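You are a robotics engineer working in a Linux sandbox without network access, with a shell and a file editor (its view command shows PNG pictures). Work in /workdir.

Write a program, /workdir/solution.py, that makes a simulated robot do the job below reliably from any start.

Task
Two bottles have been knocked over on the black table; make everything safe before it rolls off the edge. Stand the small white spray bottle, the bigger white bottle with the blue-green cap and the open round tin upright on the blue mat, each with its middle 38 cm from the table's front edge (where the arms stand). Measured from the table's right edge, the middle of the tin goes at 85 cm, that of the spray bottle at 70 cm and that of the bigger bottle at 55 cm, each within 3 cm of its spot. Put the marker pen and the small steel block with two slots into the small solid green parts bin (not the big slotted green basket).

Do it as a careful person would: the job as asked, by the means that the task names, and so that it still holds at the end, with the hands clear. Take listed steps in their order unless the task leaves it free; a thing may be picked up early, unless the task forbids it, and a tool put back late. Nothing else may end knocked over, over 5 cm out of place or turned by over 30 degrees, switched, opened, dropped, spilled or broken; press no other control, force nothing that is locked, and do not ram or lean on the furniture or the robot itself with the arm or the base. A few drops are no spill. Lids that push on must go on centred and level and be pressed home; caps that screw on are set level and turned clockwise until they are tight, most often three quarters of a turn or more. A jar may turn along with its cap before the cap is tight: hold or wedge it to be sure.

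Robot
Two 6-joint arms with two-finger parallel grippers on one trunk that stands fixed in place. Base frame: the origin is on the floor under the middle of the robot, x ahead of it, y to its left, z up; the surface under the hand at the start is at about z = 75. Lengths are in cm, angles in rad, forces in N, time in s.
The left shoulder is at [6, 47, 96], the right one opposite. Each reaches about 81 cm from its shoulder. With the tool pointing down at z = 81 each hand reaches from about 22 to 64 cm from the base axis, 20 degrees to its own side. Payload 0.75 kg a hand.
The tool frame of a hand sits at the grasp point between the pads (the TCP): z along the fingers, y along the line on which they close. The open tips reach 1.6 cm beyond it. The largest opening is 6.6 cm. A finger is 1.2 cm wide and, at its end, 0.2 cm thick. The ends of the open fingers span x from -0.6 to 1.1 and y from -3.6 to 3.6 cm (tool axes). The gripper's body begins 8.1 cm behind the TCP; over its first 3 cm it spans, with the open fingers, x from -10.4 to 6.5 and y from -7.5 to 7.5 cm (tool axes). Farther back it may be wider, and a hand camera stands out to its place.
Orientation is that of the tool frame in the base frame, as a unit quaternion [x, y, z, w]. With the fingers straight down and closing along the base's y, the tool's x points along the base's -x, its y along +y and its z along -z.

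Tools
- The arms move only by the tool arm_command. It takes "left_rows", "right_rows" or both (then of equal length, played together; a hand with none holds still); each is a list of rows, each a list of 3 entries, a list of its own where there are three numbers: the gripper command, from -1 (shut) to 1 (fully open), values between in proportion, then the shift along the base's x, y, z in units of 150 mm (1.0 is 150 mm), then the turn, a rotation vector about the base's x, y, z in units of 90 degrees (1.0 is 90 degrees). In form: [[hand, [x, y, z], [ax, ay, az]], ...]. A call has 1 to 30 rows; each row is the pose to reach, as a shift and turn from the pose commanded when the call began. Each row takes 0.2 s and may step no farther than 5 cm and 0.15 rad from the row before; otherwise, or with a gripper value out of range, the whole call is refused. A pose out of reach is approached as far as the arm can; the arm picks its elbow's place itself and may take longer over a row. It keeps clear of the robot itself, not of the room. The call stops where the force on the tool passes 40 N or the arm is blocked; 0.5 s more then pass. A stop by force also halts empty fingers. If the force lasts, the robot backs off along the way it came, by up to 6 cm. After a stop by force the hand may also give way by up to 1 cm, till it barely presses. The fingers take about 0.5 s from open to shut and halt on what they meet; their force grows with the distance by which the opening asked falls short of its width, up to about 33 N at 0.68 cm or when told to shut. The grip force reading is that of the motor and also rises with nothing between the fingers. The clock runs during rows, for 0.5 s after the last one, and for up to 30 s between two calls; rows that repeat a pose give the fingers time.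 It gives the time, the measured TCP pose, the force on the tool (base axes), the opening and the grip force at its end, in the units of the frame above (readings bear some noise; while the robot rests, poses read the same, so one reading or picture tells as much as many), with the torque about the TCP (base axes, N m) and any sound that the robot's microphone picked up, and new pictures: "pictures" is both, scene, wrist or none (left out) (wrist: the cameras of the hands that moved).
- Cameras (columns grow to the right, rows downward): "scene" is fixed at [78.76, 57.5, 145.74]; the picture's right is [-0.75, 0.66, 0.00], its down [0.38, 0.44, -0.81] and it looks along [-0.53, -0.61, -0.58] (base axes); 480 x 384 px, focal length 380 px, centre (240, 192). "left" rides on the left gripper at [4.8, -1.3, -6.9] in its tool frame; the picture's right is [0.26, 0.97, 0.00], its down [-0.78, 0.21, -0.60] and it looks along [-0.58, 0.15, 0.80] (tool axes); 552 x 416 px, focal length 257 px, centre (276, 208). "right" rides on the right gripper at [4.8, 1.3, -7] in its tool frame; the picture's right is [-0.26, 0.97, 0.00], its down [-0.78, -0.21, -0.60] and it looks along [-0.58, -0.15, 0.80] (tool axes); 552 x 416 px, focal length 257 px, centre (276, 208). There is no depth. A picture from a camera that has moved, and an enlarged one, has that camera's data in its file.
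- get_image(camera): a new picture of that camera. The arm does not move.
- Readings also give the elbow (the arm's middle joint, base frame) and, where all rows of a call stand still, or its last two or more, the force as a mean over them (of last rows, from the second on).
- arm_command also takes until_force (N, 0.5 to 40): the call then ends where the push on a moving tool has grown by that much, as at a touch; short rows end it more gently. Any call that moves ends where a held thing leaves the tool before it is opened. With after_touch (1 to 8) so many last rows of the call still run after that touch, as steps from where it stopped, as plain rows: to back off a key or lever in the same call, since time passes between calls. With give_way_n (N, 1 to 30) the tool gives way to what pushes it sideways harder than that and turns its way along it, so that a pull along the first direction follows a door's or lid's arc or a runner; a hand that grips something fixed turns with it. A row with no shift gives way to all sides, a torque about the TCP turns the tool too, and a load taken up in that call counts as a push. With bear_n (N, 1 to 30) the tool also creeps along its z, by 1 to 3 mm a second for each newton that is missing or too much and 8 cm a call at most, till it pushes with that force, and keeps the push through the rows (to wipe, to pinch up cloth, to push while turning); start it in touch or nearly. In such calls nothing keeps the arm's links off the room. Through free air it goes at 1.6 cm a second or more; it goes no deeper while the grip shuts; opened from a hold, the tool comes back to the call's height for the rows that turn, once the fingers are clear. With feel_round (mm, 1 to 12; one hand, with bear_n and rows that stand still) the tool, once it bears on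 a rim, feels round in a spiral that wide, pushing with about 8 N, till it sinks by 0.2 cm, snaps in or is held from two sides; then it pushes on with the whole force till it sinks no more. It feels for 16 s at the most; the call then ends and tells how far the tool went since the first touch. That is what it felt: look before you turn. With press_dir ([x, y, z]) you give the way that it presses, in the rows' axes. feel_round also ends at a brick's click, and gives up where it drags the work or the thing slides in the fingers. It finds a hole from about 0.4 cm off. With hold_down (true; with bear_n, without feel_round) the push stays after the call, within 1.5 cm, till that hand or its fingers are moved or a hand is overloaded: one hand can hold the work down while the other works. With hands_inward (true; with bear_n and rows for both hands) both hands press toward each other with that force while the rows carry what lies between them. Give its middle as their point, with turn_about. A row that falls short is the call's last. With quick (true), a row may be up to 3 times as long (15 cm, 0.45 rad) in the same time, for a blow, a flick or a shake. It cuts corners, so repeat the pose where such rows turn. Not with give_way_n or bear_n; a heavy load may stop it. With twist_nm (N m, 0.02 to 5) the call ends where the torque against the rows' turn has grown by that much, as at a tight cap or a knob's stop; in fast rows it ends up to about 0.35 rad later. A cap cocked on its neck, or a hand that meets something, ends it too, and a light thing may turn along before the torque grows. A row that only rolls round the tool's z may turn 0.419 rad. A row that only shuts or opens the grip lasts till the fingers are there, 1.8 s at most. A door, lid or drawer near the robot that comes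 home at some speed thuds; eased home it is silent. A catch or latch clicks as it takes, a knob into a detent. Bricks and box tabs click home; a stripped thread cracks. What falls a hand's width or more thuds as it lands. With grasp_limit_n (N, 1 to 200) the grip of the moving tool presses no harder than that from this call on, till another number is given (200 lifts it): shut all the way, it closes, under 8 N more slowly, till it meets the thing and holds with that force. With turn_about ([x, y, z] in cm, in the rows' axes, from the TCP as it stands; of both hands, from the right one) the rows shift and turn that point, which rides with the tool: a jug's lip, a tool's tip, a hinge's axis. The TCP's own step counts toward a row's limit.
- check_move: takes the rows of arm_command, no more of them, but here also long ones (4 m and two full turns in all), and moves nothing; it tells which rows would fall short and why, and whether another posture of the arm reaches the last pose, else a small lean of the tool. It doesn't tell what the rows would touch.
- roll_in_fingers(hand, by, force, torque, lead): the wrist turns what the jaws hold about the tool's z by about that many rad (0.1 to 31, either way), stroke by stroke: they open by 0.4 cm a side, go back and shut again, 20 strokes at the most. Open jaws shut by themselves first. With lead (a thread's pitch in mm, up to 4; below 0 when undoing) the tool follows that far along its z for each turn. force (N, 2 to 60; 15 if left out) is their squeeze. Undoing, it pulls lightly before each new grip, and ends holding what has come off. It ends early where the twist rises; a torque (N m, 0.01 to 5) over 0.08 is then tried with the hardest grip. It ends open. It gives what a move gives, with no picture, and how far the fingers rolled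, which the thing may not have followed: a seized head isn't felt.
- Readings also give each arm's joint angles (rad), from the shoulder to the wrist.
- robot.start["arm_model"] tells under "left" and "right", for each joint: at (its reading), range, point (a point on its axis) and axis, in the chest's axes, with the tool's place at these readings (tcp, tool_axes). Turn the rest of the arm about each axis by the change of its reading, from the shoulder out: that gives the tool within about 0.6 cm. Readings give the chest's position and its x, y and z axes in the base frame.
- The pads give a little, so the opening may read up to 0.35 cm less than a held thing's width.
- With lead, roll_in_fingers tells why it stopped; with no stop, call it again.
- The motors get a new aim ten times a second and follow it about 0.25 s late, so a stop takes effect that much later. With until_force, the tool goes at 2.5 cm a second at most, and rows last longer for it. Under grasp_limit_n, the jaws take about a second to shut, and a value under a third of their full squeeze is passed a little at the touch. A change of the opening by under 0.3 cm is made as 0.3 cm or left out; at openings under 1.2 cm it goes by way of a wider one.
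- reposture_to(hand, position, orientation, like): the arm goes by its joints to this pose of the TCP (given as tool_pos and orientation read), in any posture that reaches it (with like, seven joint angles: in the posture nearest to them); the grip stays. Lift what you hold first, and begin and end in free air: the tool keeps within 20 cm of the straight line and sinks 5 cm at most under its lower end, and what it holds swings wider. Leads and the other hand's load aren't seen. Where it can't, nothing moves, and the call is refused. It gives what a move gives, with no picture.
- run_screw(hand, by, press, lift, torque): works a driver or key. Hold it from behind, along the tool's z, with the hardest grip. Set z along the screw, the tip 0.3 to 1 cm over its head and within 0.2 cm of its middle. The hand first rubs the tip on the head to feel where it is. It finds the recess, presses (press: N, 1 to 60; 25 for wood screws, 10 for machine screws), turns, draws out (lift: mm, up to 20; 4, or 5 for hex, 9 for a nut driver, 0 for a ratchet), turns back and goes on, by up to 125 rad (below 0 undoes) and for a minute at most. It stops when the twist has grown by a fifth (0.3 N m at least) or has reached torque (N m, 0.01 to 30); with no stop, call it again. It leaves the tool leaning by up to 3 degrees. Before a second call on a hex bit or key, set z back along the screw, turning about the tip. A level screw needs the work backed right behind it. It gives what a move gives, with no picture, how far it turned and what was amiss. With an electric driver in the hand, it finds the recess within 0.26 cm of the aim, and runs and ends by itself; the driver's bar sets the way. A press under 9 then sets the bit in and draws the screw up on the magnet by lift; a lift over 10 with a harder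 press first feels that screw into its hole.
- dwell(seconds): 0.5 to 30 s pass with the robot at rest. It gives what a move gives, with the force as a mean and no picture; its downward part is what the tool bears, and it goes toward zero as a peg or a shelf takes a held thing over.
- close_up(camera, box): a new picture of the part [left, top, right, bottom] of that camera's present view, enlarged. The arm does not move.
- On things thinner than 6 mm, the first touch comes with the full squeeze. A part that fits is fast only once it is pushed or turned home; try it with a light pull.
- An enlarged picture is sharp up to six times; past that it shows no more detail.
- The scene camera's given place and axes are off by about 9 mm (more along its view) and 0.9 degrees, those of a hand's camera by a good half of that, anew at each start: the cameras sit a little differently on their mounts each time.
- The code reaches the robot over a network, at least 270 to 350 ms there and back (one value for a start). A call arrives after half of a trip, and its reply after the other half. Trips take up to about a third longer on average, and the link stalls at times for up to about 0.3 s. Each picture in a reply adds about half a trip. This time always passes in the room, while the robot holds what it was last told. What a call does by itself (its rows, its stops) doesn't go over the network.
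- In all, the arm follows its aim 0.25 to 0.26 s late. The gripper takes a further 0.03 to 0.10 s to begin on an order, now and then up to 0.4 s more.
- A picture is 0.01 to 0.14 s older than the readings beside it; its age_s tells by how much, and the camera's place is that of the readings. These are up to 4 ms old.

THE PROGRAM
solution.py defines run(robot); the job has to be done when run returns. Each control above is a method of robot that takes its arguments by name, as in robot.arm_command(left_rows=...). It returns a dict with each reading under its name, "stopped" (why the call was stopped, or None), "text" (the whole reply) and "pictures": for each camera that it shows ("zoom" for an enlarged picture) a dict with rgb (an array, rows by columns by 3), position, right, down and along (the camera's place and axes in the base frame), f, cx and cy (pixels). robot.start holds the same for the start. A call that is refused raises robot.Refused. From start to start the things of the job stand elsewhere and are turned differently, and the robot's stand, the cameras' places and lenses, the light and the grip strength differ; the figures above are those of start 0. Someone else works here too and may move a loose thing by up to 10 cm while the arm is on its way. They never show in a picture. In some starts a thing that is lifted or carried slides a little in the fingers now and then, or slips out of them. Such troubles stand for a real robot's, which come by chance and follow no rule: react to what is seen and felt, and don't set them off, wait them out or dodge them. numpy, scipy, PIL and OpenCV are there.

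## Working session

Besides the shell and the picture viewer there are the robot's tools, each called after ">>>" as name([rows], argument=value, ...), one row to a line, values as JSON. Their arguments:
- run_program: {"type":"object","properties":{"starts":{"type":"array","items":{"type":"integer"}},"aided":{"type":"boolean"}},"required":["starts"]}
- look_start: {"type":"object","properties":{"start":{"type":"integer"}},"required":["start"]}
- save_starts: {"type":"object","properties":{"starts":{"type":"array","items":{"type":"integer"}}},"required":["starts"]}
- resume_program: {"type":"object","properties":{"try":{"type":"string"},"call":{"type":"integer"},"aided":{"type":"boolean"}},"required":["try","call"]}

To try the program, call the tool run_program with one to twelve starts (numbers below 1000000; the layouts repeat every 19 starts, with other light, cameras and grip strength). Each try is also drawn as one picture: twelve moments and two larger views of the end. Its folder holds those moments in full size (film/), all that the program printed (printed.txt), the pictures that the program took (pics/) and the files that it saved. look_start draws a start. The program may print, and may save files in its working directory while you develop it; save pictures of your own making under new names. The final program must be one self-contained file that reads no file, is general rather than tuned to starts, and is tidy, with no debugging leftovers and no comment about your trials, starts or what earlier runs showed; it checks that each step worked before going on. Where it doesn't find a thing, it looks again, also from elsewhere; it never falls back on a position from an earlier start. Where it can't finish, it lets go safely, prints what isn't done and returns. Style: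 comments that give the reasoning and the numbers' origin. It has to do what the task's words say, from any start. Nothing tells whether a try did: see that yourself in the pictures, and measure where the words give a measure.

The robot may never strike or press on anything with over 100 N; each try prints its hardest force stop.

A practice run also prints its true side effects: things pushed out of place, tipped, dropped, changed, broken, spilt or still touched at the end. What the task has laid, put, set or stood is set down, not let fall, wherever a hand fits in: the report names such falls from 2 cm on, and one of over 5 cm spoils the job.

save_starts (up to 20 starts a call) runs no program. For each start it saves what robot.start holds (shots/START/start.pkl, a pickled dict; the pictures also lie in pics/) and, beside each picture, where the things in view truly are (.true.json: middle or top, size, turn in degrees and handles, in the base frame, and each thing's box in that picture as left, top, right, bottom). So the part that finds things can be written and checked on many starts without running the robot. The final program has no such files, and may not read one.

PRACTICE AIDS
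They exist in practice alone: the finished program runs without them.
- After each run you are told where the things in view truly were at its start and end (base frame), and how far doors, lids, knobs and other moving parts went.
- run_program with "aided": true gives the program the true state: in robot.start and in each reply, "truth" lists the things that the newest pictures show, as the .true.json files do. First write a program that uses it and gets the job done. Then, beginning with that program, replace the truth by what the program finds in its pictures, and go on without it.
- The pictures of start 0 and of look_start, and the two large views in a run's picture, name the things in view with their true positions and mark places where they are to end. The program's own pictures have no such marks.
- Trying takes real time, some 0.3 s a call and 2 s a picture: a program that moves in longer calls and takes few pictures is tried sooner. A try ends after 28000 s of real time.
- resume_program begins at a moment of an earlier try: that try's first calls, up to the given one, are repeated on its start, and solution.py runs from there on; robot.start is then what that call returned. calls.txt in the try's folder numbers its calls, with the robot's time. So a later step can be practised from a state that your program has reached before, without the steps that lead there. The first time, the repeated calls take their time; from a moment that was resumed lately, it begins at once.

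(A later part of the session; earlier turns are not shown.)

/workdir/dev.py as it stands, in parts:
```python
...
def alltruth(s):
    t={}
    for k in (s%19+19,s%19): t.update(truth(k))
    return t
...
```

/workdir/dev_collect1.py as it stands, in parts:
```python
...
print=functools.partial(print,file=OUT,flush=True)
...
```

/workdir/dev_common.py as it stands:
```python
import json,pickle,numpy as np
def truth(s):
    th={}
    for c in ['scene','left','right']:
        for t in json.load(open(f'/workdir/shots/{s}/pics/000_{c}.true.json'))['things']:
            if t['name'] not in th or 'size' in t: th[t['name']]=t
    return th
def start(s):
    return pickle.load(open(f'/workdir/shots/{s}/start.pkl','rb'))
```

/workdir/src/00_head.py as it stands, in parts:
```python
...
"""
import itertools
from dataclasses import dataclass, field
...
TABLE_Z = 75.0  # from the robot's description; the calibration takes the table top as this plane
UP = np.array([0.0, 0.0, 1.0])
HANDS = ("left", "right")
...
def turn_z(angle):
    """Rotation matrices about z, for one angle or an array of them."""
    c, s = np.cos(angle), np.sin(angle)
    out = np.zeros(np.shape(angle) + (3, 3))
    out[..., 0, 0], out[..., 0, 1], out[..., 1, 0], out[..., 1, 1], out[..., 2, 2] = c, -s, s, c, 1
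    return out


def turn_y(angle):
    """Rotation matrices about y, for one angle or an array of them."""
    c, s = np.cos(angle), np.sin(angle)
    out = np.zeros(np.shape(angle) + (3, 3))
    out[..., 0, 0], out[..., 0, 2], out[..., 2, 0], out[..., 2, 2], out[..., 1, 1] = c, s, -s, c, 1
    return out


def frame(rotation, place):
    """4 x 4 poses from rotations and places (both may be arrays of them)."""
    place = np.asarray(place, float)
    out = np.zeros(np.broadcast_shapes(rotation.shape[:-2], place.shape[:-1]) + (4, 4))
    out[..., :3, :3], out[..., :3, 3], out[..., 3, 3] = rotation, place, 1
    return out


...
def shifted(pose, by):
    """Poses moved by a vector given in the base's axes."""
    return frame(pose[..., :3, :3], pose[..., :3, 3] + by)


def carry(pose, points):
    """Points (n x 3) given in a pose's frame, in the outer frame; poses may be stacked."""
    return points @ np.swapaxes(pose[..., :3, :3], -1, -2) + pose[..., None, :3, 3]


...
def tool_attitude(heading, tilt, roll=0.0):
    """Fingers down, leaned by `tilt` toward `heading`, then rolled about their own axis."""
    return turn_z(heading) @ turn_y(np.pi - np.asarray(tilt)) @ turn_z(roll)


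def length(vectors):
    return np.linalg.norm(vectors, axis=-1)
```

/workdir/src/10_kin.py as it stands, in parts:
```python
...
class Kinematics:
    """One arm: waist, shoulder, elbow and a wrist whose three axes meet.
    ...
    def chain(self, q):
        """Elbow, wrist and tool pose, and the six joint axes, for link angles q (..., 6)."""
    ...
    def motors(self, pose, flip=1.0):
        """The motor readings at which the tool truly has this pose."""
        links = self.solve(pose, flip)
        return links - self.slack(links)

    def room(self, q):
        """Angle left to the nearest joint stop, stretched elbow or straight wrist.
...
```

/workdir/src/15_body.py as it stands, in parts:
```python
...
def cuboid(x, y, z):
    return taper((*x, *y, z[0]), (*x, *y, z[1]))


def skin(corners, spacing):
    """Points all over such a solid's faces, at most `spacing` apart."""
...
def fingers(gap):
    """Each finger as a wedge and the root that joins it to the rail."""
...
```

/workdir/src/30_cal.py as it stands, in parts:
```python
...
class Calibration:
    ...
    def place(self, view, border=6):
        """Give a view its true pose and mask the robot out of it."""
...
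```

View /workdir/view/a.png

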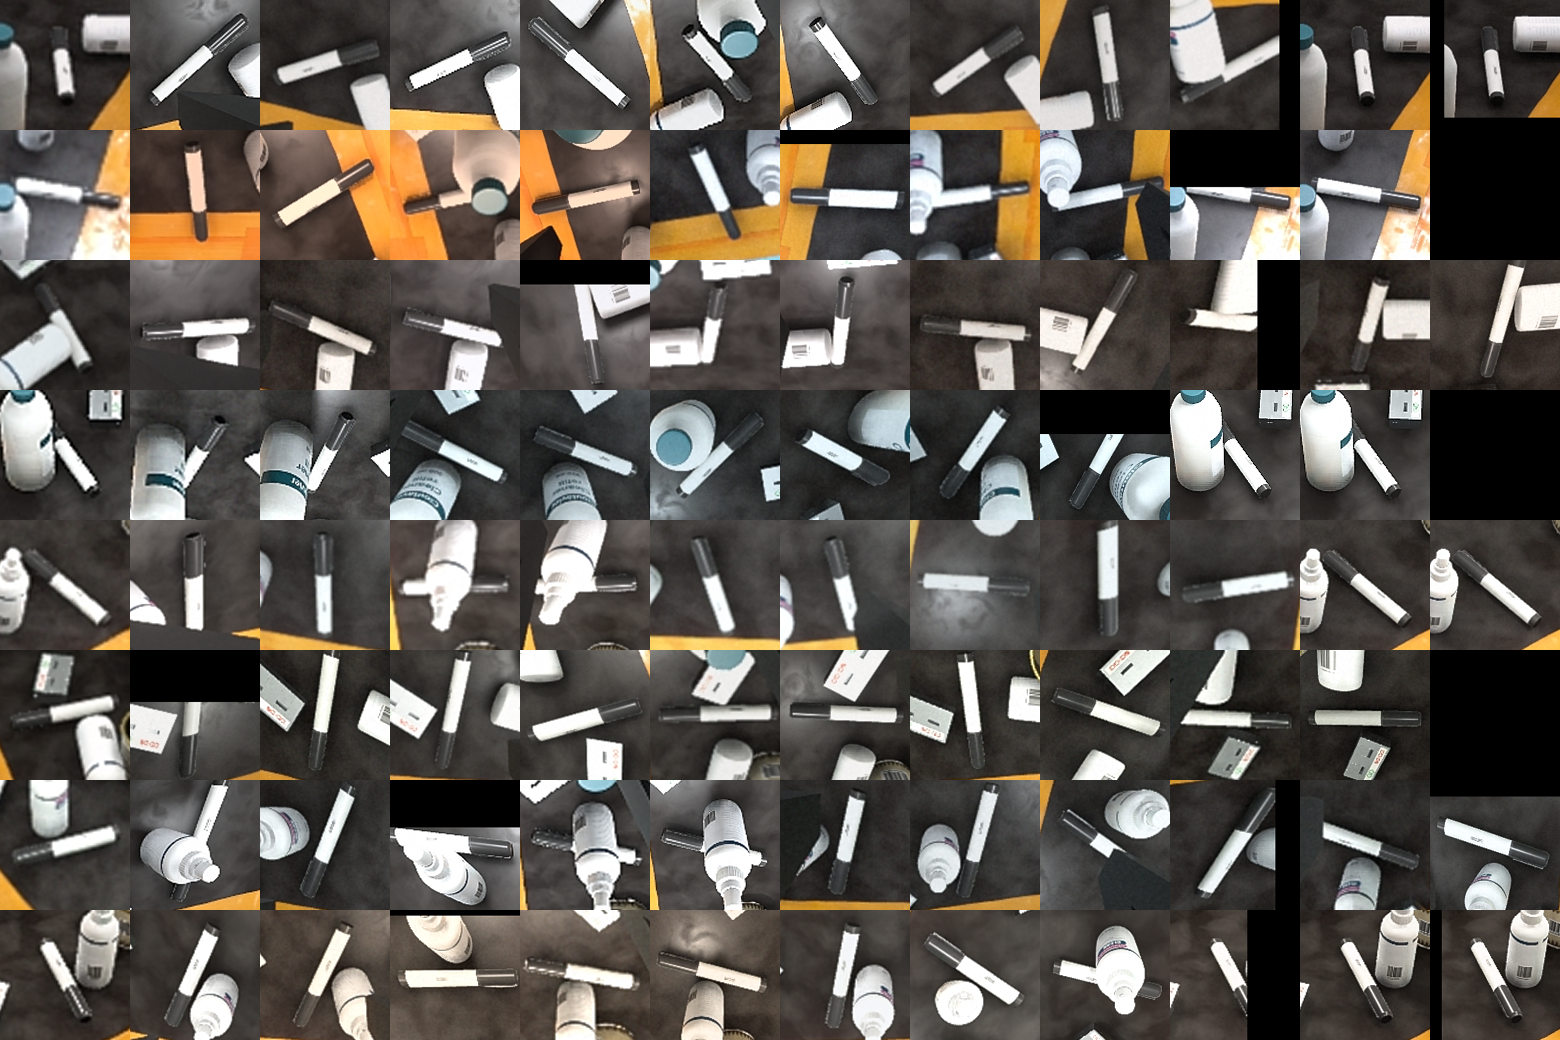

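View /workdir/view/b.png

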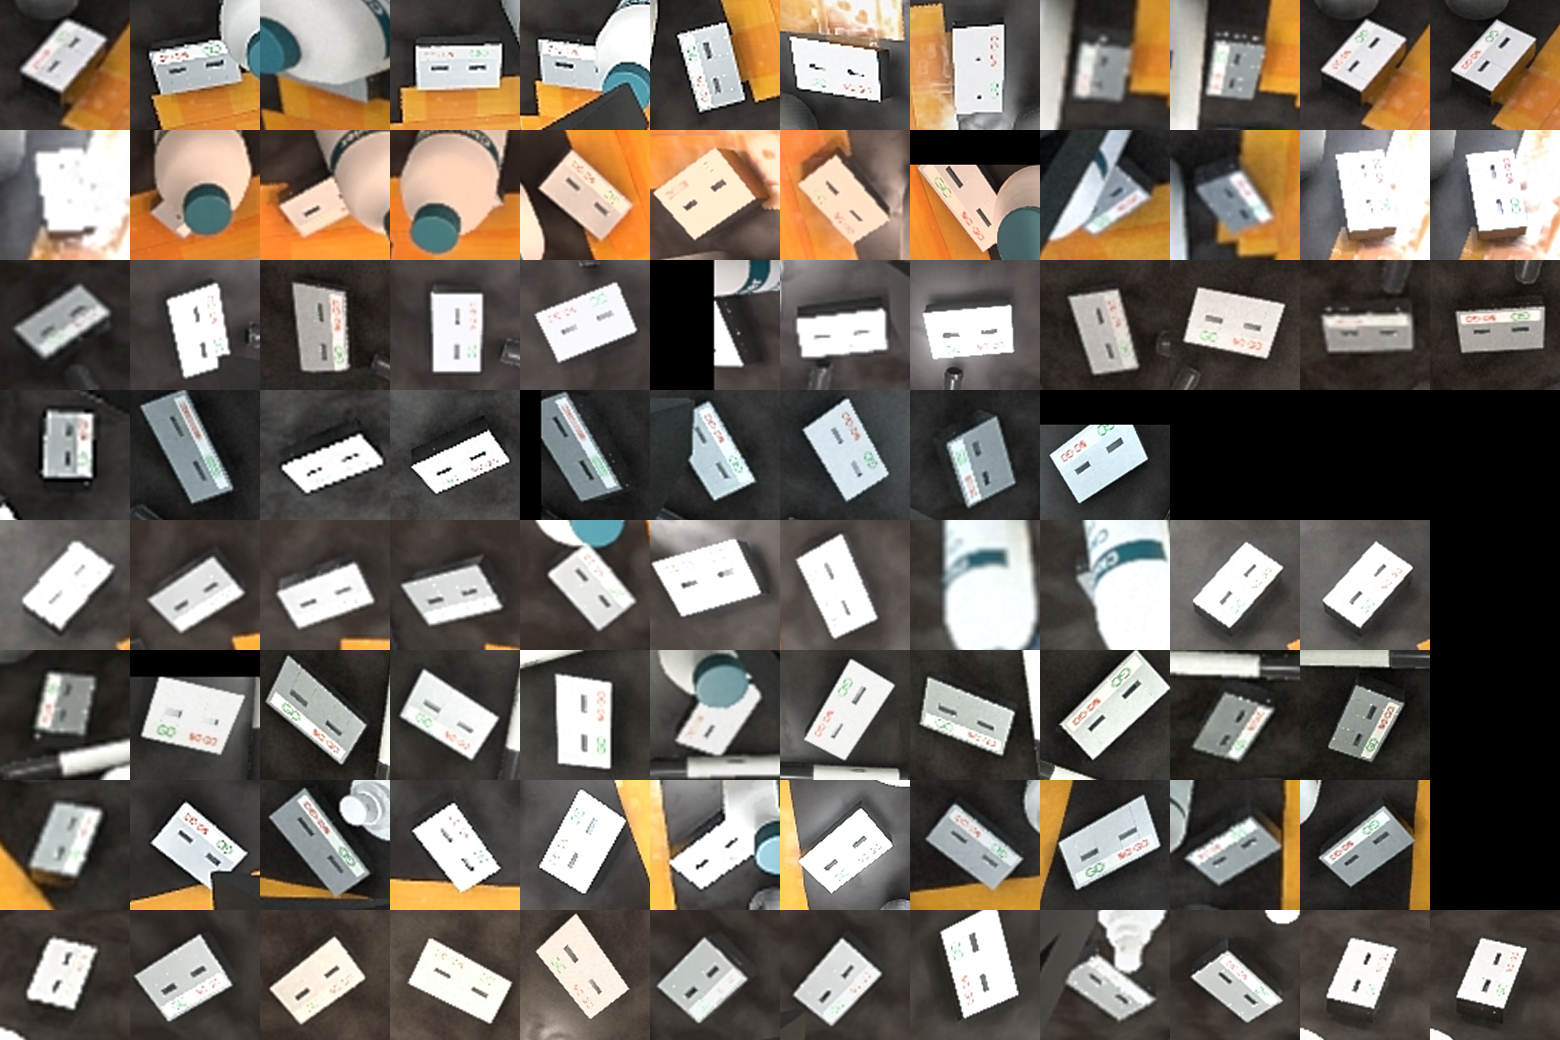

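View /workdir/view/c.png

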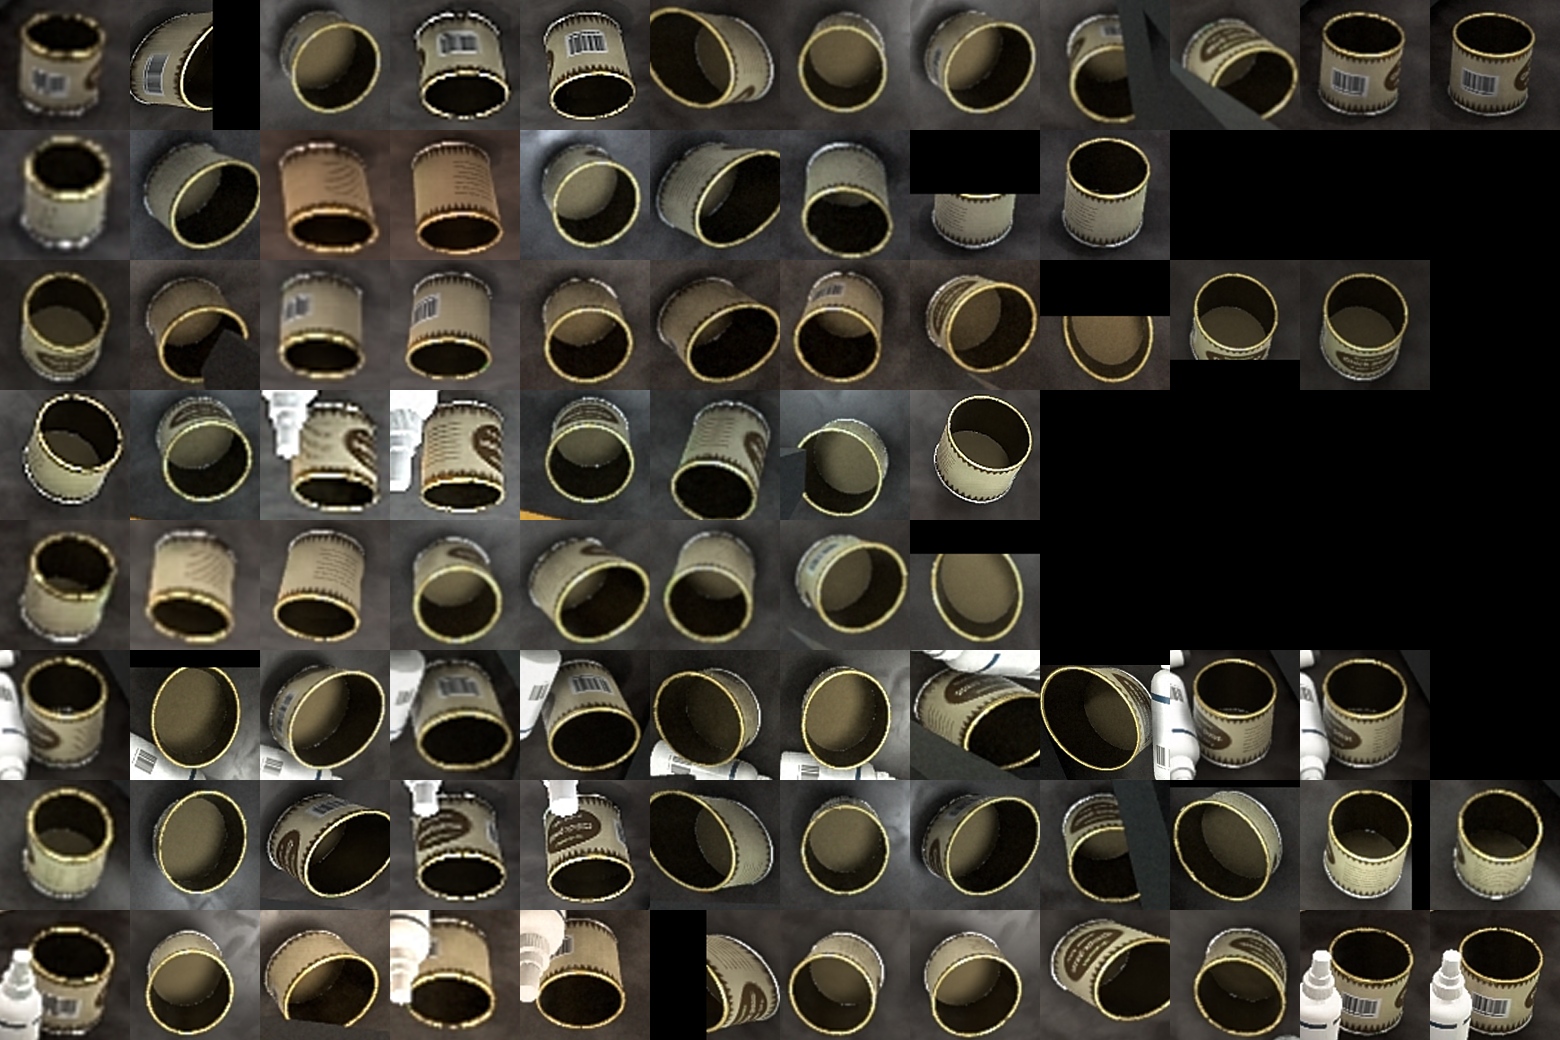

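View /workdir/view/d.png

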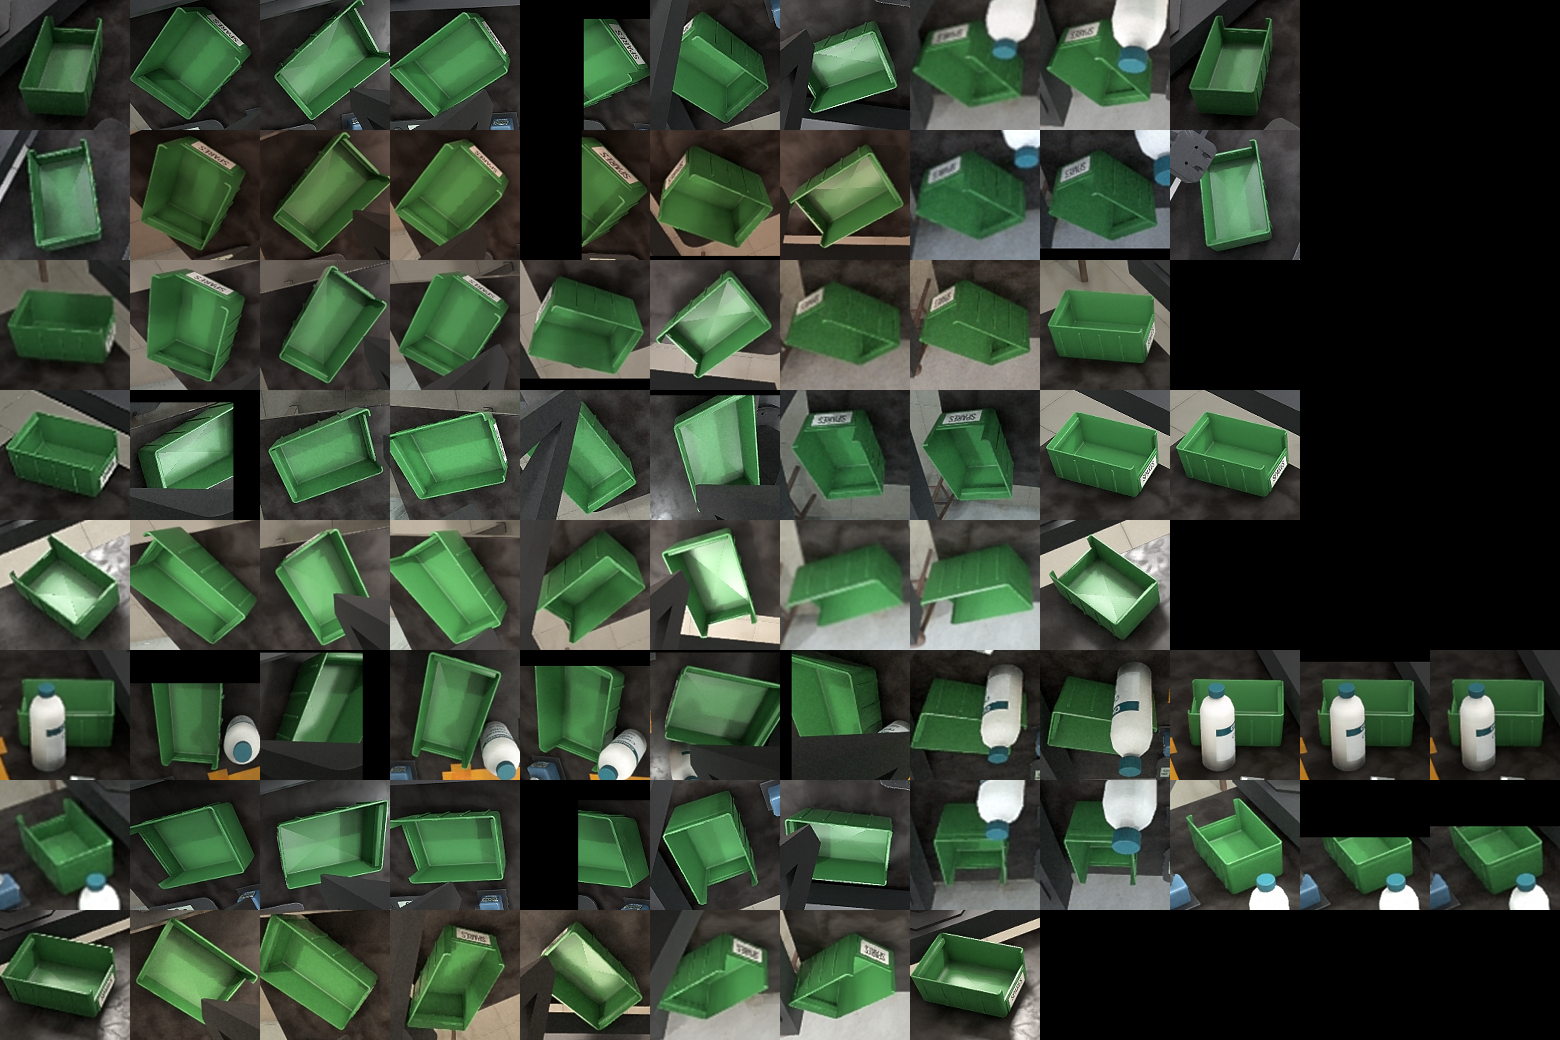

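```bash
cd /workdir && cat > src/40_shapes.py <<'E'
# ---------------------------------------------------------------------------------- the things
@dataclass
class Solid:
    """A box, or a cylinder about its z, for keeping clear of."""
    pose: np.ndarray
    half: np.ndarray
    round: bool = False

    def moved(self, pose):
        return Solid(pose @ self.pose, self.half, self.round)

    def distance(self, points):
        """Distance of points from the surface; negative inside."""
        x, y, z = np.moveaxis(np.abs((points - self.pose[:3, 3]) @ self.pose[:3, :3]), -1, 0)
        beyond = [np.hypot(x, y) - self.half[0]] if self.round else [x - self.half[0], y - self.half[1]]
        beyond.append(z - self.half[2])
        outside = np.sqrt(sum(np.maximum(each, 0) ** 2 for each in beyond))
        return outside + np.minimum(np.maximum.reduce(beyond), 0)

    def points(self, spacing=1.2):
        points = skin(cuboid(*np.column_stack([-self.half, self.half])), spacing)
        if self.round:
            points[:, :2] *= (self.half[0] / np.maximum(length(points[:, :2]), self.half[0]))[:, None]
        return carry(self.pose, points)


def solid_around(points, round_=False):
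    low, high = points.reshape(-1, 3).min(0), points.reshape(-1, 3).max(0)
    return Solid(frame(np.eye(3), (low + high) / 2), (high - low) / 2, round_)


@dataclass
class Part:
    """A convex piece of a thing and how it looks."""
    points: np.ndarray
    colour: str
    round: bool = False


def turned(colour, *profile):
    """A part that is round about z, from (radius, height) pairs."""
    spokes = turn_z(np.linspace(0, 2 * np.pi, 32, endpoint=False))[:, :, 0]
    return Part(np.concatenate([radius * spokes + height * UP for radius, height in profile]), colour, True)


def square(colour, x, y, z):
    return Part(cuboid(x, y, z).reshape(-1, 3), colour)


def holds(tilts, heights, beyonds, cost, sides=(0.0,)):
    """Ways to hold a thing: the tool's poses in its frame, and how unwelcome each is.

    The fingers close along the thing's y. `tilt` is the angle, in degrees, between them and its
    axis, and the point aimed at lies `beyond` the TCP, so that the tips can stay off the table.
    """
    poses, costs = [], []
    for tilt, height, beyond, side, roll in itertools.product(tilts, heights, beyonds, sides, (0, np.pi)):
        attitude = tool_attitude(0.0, np.radians(tilt), roll)
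        poses.append(frame(attitude, [0, side, height] - beyond * attitude[:, 2]))
        costs.append(cost(tilt, height, beyond))
    return np.array(poses), np.array(costs)


@dataclass(eq=False)
class Shape:
    """What a thing is like. Its frame is at its middle, with z along its axis or upward."""
    name: str
    parts: list
    stances: tuple  # how it can rest on the table
    width: float = 0.0  # between the fingers
    grasps: tuple = None
    marks: list = field(default_factory=list)  # flat patches that only serve to recognise it

    def __post_init__(self):
        self.round = self.parts[0].round
        self.height = max(part.points[:, 2].max() for part in self.parts)
        self.radius = self.parts[0].points[:, 0].max()
        for part in self.parts + self.marks:
            part.points = part.points - self.height / 2 * UP
        if self.grasps:
            self.grasps = shifted(self.grasps[0], -self.height / 2 * UP), self.grasps[1]
        self.solids = [solid_around(part.points, part.round) for part in self.parts]
        self.points = np.concatenate([solid.points() for solid in self.solids])

    def resting(self, stance, x, y, yaw=0.0):
        """Its pose on the table; lying, its top points toward `yaw` and its x points down."""
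        if stance == "lying":
            return frame(turn_z(yaw) @ turn_y(np.pi / 2), [x, y, TABLE_Z + self.radius])
        return frame(turn_z(yaw), [x, y, TABLE_Z + self.height / 2])


# The sizes below were measured on scaled pictures of the things.
SPRAY = Shape(
    "spray bottle",
    [turned("white", (2.22, 0), (2.22, 8.5), (1.9, 9.4), (1.3, 10.0)),
     turned("white", (1.3, 10.0), (1.3, 11.3)),
     turned("white", (0.9, 11.3), (0.9, 12.1), (0.72, 13.8))],
    ("upright", "lying"), width=4.44,
    grasps=holds(range(20, 131, 10), (5.0, 6.3, 7.6), (0.0, 0.6),
                 lambda tilt, height, beyond: 0.2 * abs(height - 6) + 0.5 * beyond + 0.03 * max(40 - tilt, 0)))
REFILL = Shape(
    "bigger bottle",
    [turned("white", (2.9, 0), (2.9, 11.7), (2.6, 13.0), (2.0, 13.7), (1.15, 14.5)),
     turned("teal", (1.37, 14.75), (1.37, 16.2))],
    ("upright", "lying"), width=5.8,
    grasps=holds(range(20, 131, 10), (7.5, 9.0, 10.5), (0.0,),
                 lambda tilt, height, beyond: 0.2 * abs(height - 8.5) + 0.03 * max(40 - tilt, 0)))
# The tin is wider than the hand opens, so it is pinched by its wall, one finger inside.
TIN = Shape(
    "tin", [turned("cream", (3.65, 0), (3.65, 6.6))], ("upright", "lying"), width=0.3,
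    grasps=holds(range(0, 51, 10), (6.0,), (0.0,), lambda tilt, height, beyond: (tilt / 25) ** 2, (-3.5, 3.5)))
PEN = Shape(
    "marker pen",
    [turned("white", (0.85, 0.9), (0.85, 8.6)),
     turned("black", (0.9, 8.6), (0.9, 13.5)),
     turned("black", (0.75, 0), (0.75, 0.9))],
    ("lying",), width=1.7,
    grasps=holds(range(70, 111, 10), (3.5, 5.0, 6.5, 8.0, 9.5), (0.9, 1.05),
                 lambda tilt, height, beyond: 0.25 * abs(height - 6.5) + 6 * (beyond - 0.9) + 0.04 * abs(tilt - 90)))
# The block is heavy, so it is held at its middle only.
BLOCK = Shape(
    "steel block", [square("black", (-3.5, 3.5), (-2, 2), (0, 2))], ("upright",), width=4.0,
    grasps=holds(range(0, 31, 10), (1.0,), (0.85, 1.15), lambda tilt, height, beyond: 0.04 * tilt + beyond - 0.85))
# The bin has a low front wall between two posts, and a ledge along the top of its back wall.
BIN_FLOOR = 0.3
BIN = Shape(
    "parts bin",
    [square("green", (-5.4, 5.4), (-8.4, 8.4), (0, BIN_FLOOR)),
     square("green", (-5.5, -5.05), (-8.5, 8.5), (0, 7.5)), square("green", (5.05, 5.5), (-8.5, 8.5), (0, 7.5)),
     square("green", (-5.5, 5.5), (8.1, 8.5), (0, 7.5)), square("green", (-5.5, 5.5), (7.3, 8.5), (6.9, 7.5)),
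     square("green", (-5.5, 5.5), (-8.5, -8.1), (0, 4.3)),
     square("green", (-5.5, -4.0), (-8.5, -8.1), (0, 7.5)), square("green", (4.0, 5.5), (-8.5, -8.1), (0, 7.5))],
    ("upright",))


@dataclass(eq=False)
class Thing:
    shape: Shape
    pose: np.ndarray = None  # None while it is not known
    spot: np.ndarray = None  # where it is to stand; None if it goes into the bin
    in_bin: bool = False

    def solids(self):
        return [solid.moved(self.pose) for solid in self.shape.solids]

    def stance(self):
        return "upright" if self.pose[2, 2] > 0.7 else "lying"


E
cat > src/60_plan.py <<'E'
# ----------------------------------------------------------------------------------- planning
BACK = 9.0  # the hand looks at a thing from this far back, and withdraws as far after letting go
PALM_POINTS = np.concatenate([skin(solid, 2.0) for solid in PALM])


@functools.lru_cache
def finger_points(gap):
    wedges, roots = fingers(gap)[::2], fingers(gap)[1::2]
    return np.concatenate([skin(solid, 0.9)[::2] for solid in wedges]
                          + [solid.reshape(-1, 3) for solid in wedges + roots])


def backed(pose, by):
    """Tool poses drawn back along the fingers."""
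    return shifted(pose, -by * pose[..., :3, 2])


def clearance(points, solids):
    """Least distance from the solids for each set of points (..., n, 3)."""
    least = np.full(points.shape[:-2], 99.0)
    low, high = points.min(-2), points.max(-2)
    for solid in solids:
        near = solid.distance((low + high) / 2) < length(high - low) / 2 + 3
        least[near] = np.minimum(least[near], solid.distance(points[near]).min(-1))
    return least


def over_table(points):
    return points[..., 2].min(-1) - TABLE_Z


def tightness(room, least, wanted):
    """A cost that starts where there is less room than wanted and bars less than the least."""
    return np.where(room < least, np.inf, 3 * np.clip((wanted - room) / (wanted - least), 0, 1) ** 2)


@dataclass
class Plan:
    hand: str
    grasp: np.ndarray  # the tool in the thing's frame
    opening: float
    pick: np.ndarray  # tool poses
    place: np.ndarray
    into_bin: bool
    cost: float


class Planner:
    """Chooses hand, grasp and way so that nothing but the thing itself is touched."""

    PICK_LIFT = 3.5

    def __init__(self, arms, things):
        self.arms, self.things = arms, things
        self.fixed = [solid_around(PLATE)]
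        self.table = None

    def obstacles(self, *but):
        known = [thing for thing in self.things.values() if thing.pose is not None and not thing.in_bin]
        return self.fixed + [solid for thing in known if thing not in but for solid in thing.solids()]

    @staticmethod
    def place_lift(into_bin):
        return BIN.height + 1.5 if into_bin else 3.0

    @staticmethod
    def alike(shape, pose):
        """Poses in which a thing fills the same room; lying ones keep their x about downward."""
        if pose[2, 2] > 0.7:
            spins = np.arange(0, 360, 15 if shape.round else 180)
        else:
            spins = np.array([-20, -10, 0, 10, 20])
        poses = pose @ frame(turn_z(np.radians(spins)), np.zeros(3))
        return poses, 0.04 * np.abs(spins) * (pose[2, 2] <= 0.7)

    def goals(self, thing):
        """The poses that would complete a thing's task."""
        shape = thing.shape
        if thing.spot is not None:
            return [shape.resting("upright", *thing.spot)]
        # Only lengthwise does the pen fit in, and only crosswise does the hand fit round the block.
        bin_ = self.things[BIN].pose
        yaw = np.arctan2(bin_[1, 0], bin_[0, 0])
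        if shape is PEN:
            layouts = [(0.0, along, turn) for along in (-0.4,) for turn in (-np.pi / 2, np.pi / 2)]
        else:
            layouts = [(0.0, along, 0.0) for along in (-1.2, -0.4, 0.4)]
        return [shifted(shape.resting(shape.stances[0], *carry(bin_, np.array([[x, y, 0]]))[0, :2], yaw + turn),
                        BIN_FLOOR * UP) for x, y, turn in layouts]

    def pose_costs(self, model, poses, gap, lift, solids, own):
        """Joint angles and cost of tool poses at a thing that rests on the table or in the bin."""
        stations = np.stack([poses, backed(poses, BACK), shifted(poses, lift * UP)])
        q = model.motors(stations)
        # A large swing of a wrist joint on so short a way means passing a straight wrist.
        cost = tightness(model.room(q).min(0), 0.03, 0.25) + tightness(-np.abs(q - q[0]).max((0, 2)), -1.0, -0.5)
        fit = np.isfinite(cost)
        if fit.any():
            stations = stations[:, fit]
            tips, palm = carry(stations[0], finger_points(gap)), carry(stations, PALM_POINTS)
            elbow, wrist, _, _ = model.chain(q[0, fit])
            forearm = clearance(np.linspace(elbow, wrist, 8, axis=1), solids) - LINK_RADIUS
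            cost[fit] += (tightness(over_table(tips), 0.1, 0.2) + tightness(clearance(tips, solids), 0.15, 0.9)
                          + tightness(np.minimum(over_table(palm[0]), forearm), 0.8, 2.0)
                          + tightness(clearance(palm, solids).min(0), 0.6, 2.0)
                          + tightness(clearance(palm[0], own), 0.7, 1.6))
        return q[0], cost

    def pick_costs(self, model, thing, pose, grasps, solids):
        """Tool poses, joint angles, opening and cost for each way to come at the thing and each grasp."""
        shape = thing.shape
        turns, extra = self.alike(shape, pose)
        picks = turns[:, None] @ grasps
        own = Thing(shape, pose).solids()
        # A centimetre of play on each side is the rule, and half of it will do in a tight place.
        openings = np.minimum(shape.width + np.array([2.2, 1.1]), OPEN)
        q, costs = zip(*[self.pose_costs(model, picks.reshape(-1, 4, 4), opening, self.PICK_LIFT, solids, own)
                         for opening in openings])
        costs = (np.array(costs) + [[0.0], [1.5]]).reshape(2, *picks.shape[:2]) + extra[:, None]
        return picks, q[0].reshape(*picks.shape[:2], 6), openings[costs.argmin(0)], costs.min(0)

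    def place_costs(self, model, thing, targets, grasps, solids, into_bin):
        """Tool poses, joint angles and cost for each target pose and each grasp."""
        shape, found = thing.shape, []
        for target in targets:
            turns, extra = self.alike(shape, target)
            places = turns[:, None] @ grasps
            q, cost = self.pose_costs(model, places.reshape(-1, 4, 4), self.release_gap(shape, into_bin),
                                      self.place_lift(into_bin), solids, Thing(shape, target).solids())
            raised = carry(shifted(target, np.outer([1, 3, 5], UP)), shape.points)
            cost = cost.reshape(places.shape[:2]) + extra[:, None] + tightness(clearance(raised, solids).min(), 0.2, 1.0)
            found.append((places, q.reshape(*cost.shape, 6), cost))
        return [np.concatenate(each) for each in zip(*found)]

    @staticmethod
    def release_gap(shape, into_bin):
        return min(shape.width + (0.8 if into_bin else 2.2), OPEN)

    def direct(self, thing, pose, targets, into_bin, hands=HANDS, ignore=()):
        """The best single move of a thing from this pose to one of the targets, or None."""
        solids, plans = self.obstacles(thing, *ignore), []
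        for hand in hands:
            model = self.arms[hand].model
            grasps, grasp_cost = thing.shape.grasps
            picks, pick_q, openings, pick_cost = self.pick_costs(model, thing, pose, grasps, solids)
            usable = np.flatnonzero(np.isfinite(pick_cost).any(0))
            if not len(usable):
                continue
            places, place_q, place_cost = self.place_costs(model, thing, targets, grasps[usable], solids, into_bin)
            swing = np.abs(pick_q[:, None, usable] - place_q).sum(-1)
            total = (pick_cost + grasp_cost)[:, None, usable] + place_cost + 0.25 * swing
            a, b, g = np.unravel_index(total.argmin(), total.shape)
            if np.isfinite(total[a, b, g]):
                plans.append(Plan(hand, grasps[usable[g]], openings[a, usable[g]], picks[a, usable[g]],
                                  places[b, g], into_bin, total[a, b, g]))
        return min(plans, key=lambda plan: plan.cost, default=None)

E
cat > t3.py <<'E'
from dev import *
NAMES={SPRAY:'white spray bottle',REFILL:'refill bottle',TIN:'cream tin',PEN:'marker pen',BLOCK:'gauge block',BIN:'green spare bin'}
def true_pose(shape,t):
    e=t.get(NAMES[shape])
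    if e is None: return None
    c=np.array(e['centre']); yaw=np.radians(e['yaw'])
    if shape is PEN: return shape.resting('lying',*c[:2],yaw)
    if shape in(SPRAY,REFILL) and e['tilt']>45:
        top=np.array(t['spray button' if shape is SPRAY else 'refill cap']['centre']); d=top-c; d[2]=0; d/=length(d)
        m=c+d*(1.5 if shape is SPRAY else .2); return shape.resting('lying',*m[:2],np.arctan2(d[1],d[0]))
    return shape.resting('upright',*c[:2],yaw)
class A:
    def __init__(s,m): s.model=m
def world(s):
    t=alltruth(s); st=start(s); things={sh:Thing(sh,true_pose(sh,t)) for sh in NAMES}; mat=np.array(t['blue mat']['top'][:2])
    for sh,dy in((REFILL,-11),(SPRAY,4),(TIN,19)): things[sh].spot=mat+[-3,dy]
    P=Planner({h:A(Kinematics(st,h)) for h in HANDS},things)
    P.fixed+=[solid_around(cuboid(mat[0]+np.array([-15,-8]),mat[1]+np.array([-43,-35]),(75,81))),solid_around(cuboid(mat[0]+np.array([-5,30]),mat[1]+np.array([29,55]),(75,86)))]
    return P,things
def describe(P,p):
    if p is None: return 'None'
    m=P.arms[p.hand].model; g=p.grasp
    return f"{p.hand[0]} c{p.cost:.1f} t{np.degrees(np.arccos(-g[2,2])):.0f} o{p.opening:.1f}"
if __name__=='__main__':
  for s in range(19):
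    P,things=world(s); out=[]; t0=time.time()
    for sh in (SPRAY,REFILL,TIN,PEN,BLOCK):
        th=things[sh]; g=P.goals(th); p=P.direct(th,th.pose,g,th.spot is None); out.append(describe(P,p).ljust(19)); th.pose=g[0]; th.in_bin=th.spot is None
    print(s,*out,round(time.time()-t0,1))
E
sed -i 's/^import itertools/import functools\nimport itertools/' src/00_head.py; python t3.py
```

```text
0 r c5.3 t80 o5.5     r c0.5 t60 o6.6     l c0.6 t0 o2.5      r c3.6 t90 o3.9     r c1.9 t10 o6.2     1.5
1 l c0.4 t60 o6.6     l c0.4 t60 o6.6     l c0.5 t0 o2.5      None                r c2.4 t0 o6.2      2.2
2 l c0.4 t60 o6.6     l c0.3 t40 o6.6     l c0.5 t0 o2.5      None                r c1.7 t0 o6.2      2.6
3 l c0.9 t70 o6.6     l c0.3 t40 o6.6     l c0.5 t0 o2.5      r c3.9 t90 o3.9     r c1.6 t0 o6.2      1.7
4 l c0.4 t60 o6.6     r c0.5 t70 o6.6     l c0.6 t0 o2.5      None                r c1.8 t0 o6.2      2.1
5 l c0.4 t70 o6.6     r c0.5 t70 o6.6     l c0.6 t0 o2.5      r c4.4 t90 o3.9     r c1.8 t0 o6.2      2.1
6 l c0.4 t50 o6.6     r c1.5 t80 o6.6     l c0.5 t0 o2.5      r c4.3 t90 o3.9     r c1.8 t0 o6.2      2.0
7 l c0.5 t60 o6.6     r c0.6 t70 o6.6     l c0.5 t0 o2.5      r c5.7 t100 o3.9    r c1.7 t0 o6.2      2.0
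8 l c0.4 t60 o6.6     l c0.4 t60 o6.6     l c0.6 t0 o2.5      None                r c1.7 t0 o6.2      2.0
9 l c4.6 t80 o5.5     r c0.5 t70 o6.6     l c0.6 t0 o2.5      r c6.1 t80 o3.9     r c1.4 t0 o6.2      1.3
10 l c2.5 t80 o6.6     r c0.6 t70 o6.6     l c0.7 t0 o2.5      r c6.4 t80 o3.9     r c2.1 t0 o6.2      1.0
11 l c0.4 t60 o6.6     r c0.5 t70 o6.6     l c0.6 t0 o2.5      None                r c1.6 t0 o6.2      2.1
12 l c0.6 t60 o6.6     r c0.6 t70 o6.6     l c0.7 t10 o2.5     r c7.7 t70 o3.9     None                2.0
13 l c0.4 t60 o6.6     l c0.4 t60 o6.6     l c0.5 t0 o2.5      None                r c9.0 t20 o6.2     1.7
14 l c0.4 t60 o6.6     r c0.6 t70 o6.6     l c0.7 t0 o2.5      None                r c1.4 t0 o6.2      1.7
15 l c0.6 t50 o6.6     r c0.6 t70 o6.6     l c0.7 t10 o2.5     r c3.4 t90 o3.9     r c1.4 t0 o6.2      2.0
16 l c0.9 t50 o6.6     l c0.3 t40 o6.6     l c0.5 t0 o2.5      r c3.5 t90 o3.9     r c3.0 t10 o6.2     1.7
17 l c0.4 t60 o6.6     r c0.5 t70 o6.6     l c0.7 t0 o2.5      None                r c1.7 t0 o6.2      2.2
18 None                r c0.5 t50 o6.6     l c0.4 t0 o2.5      r c4.2 t90 o3.9     r c1.3 t0 o6.2      1.8
```

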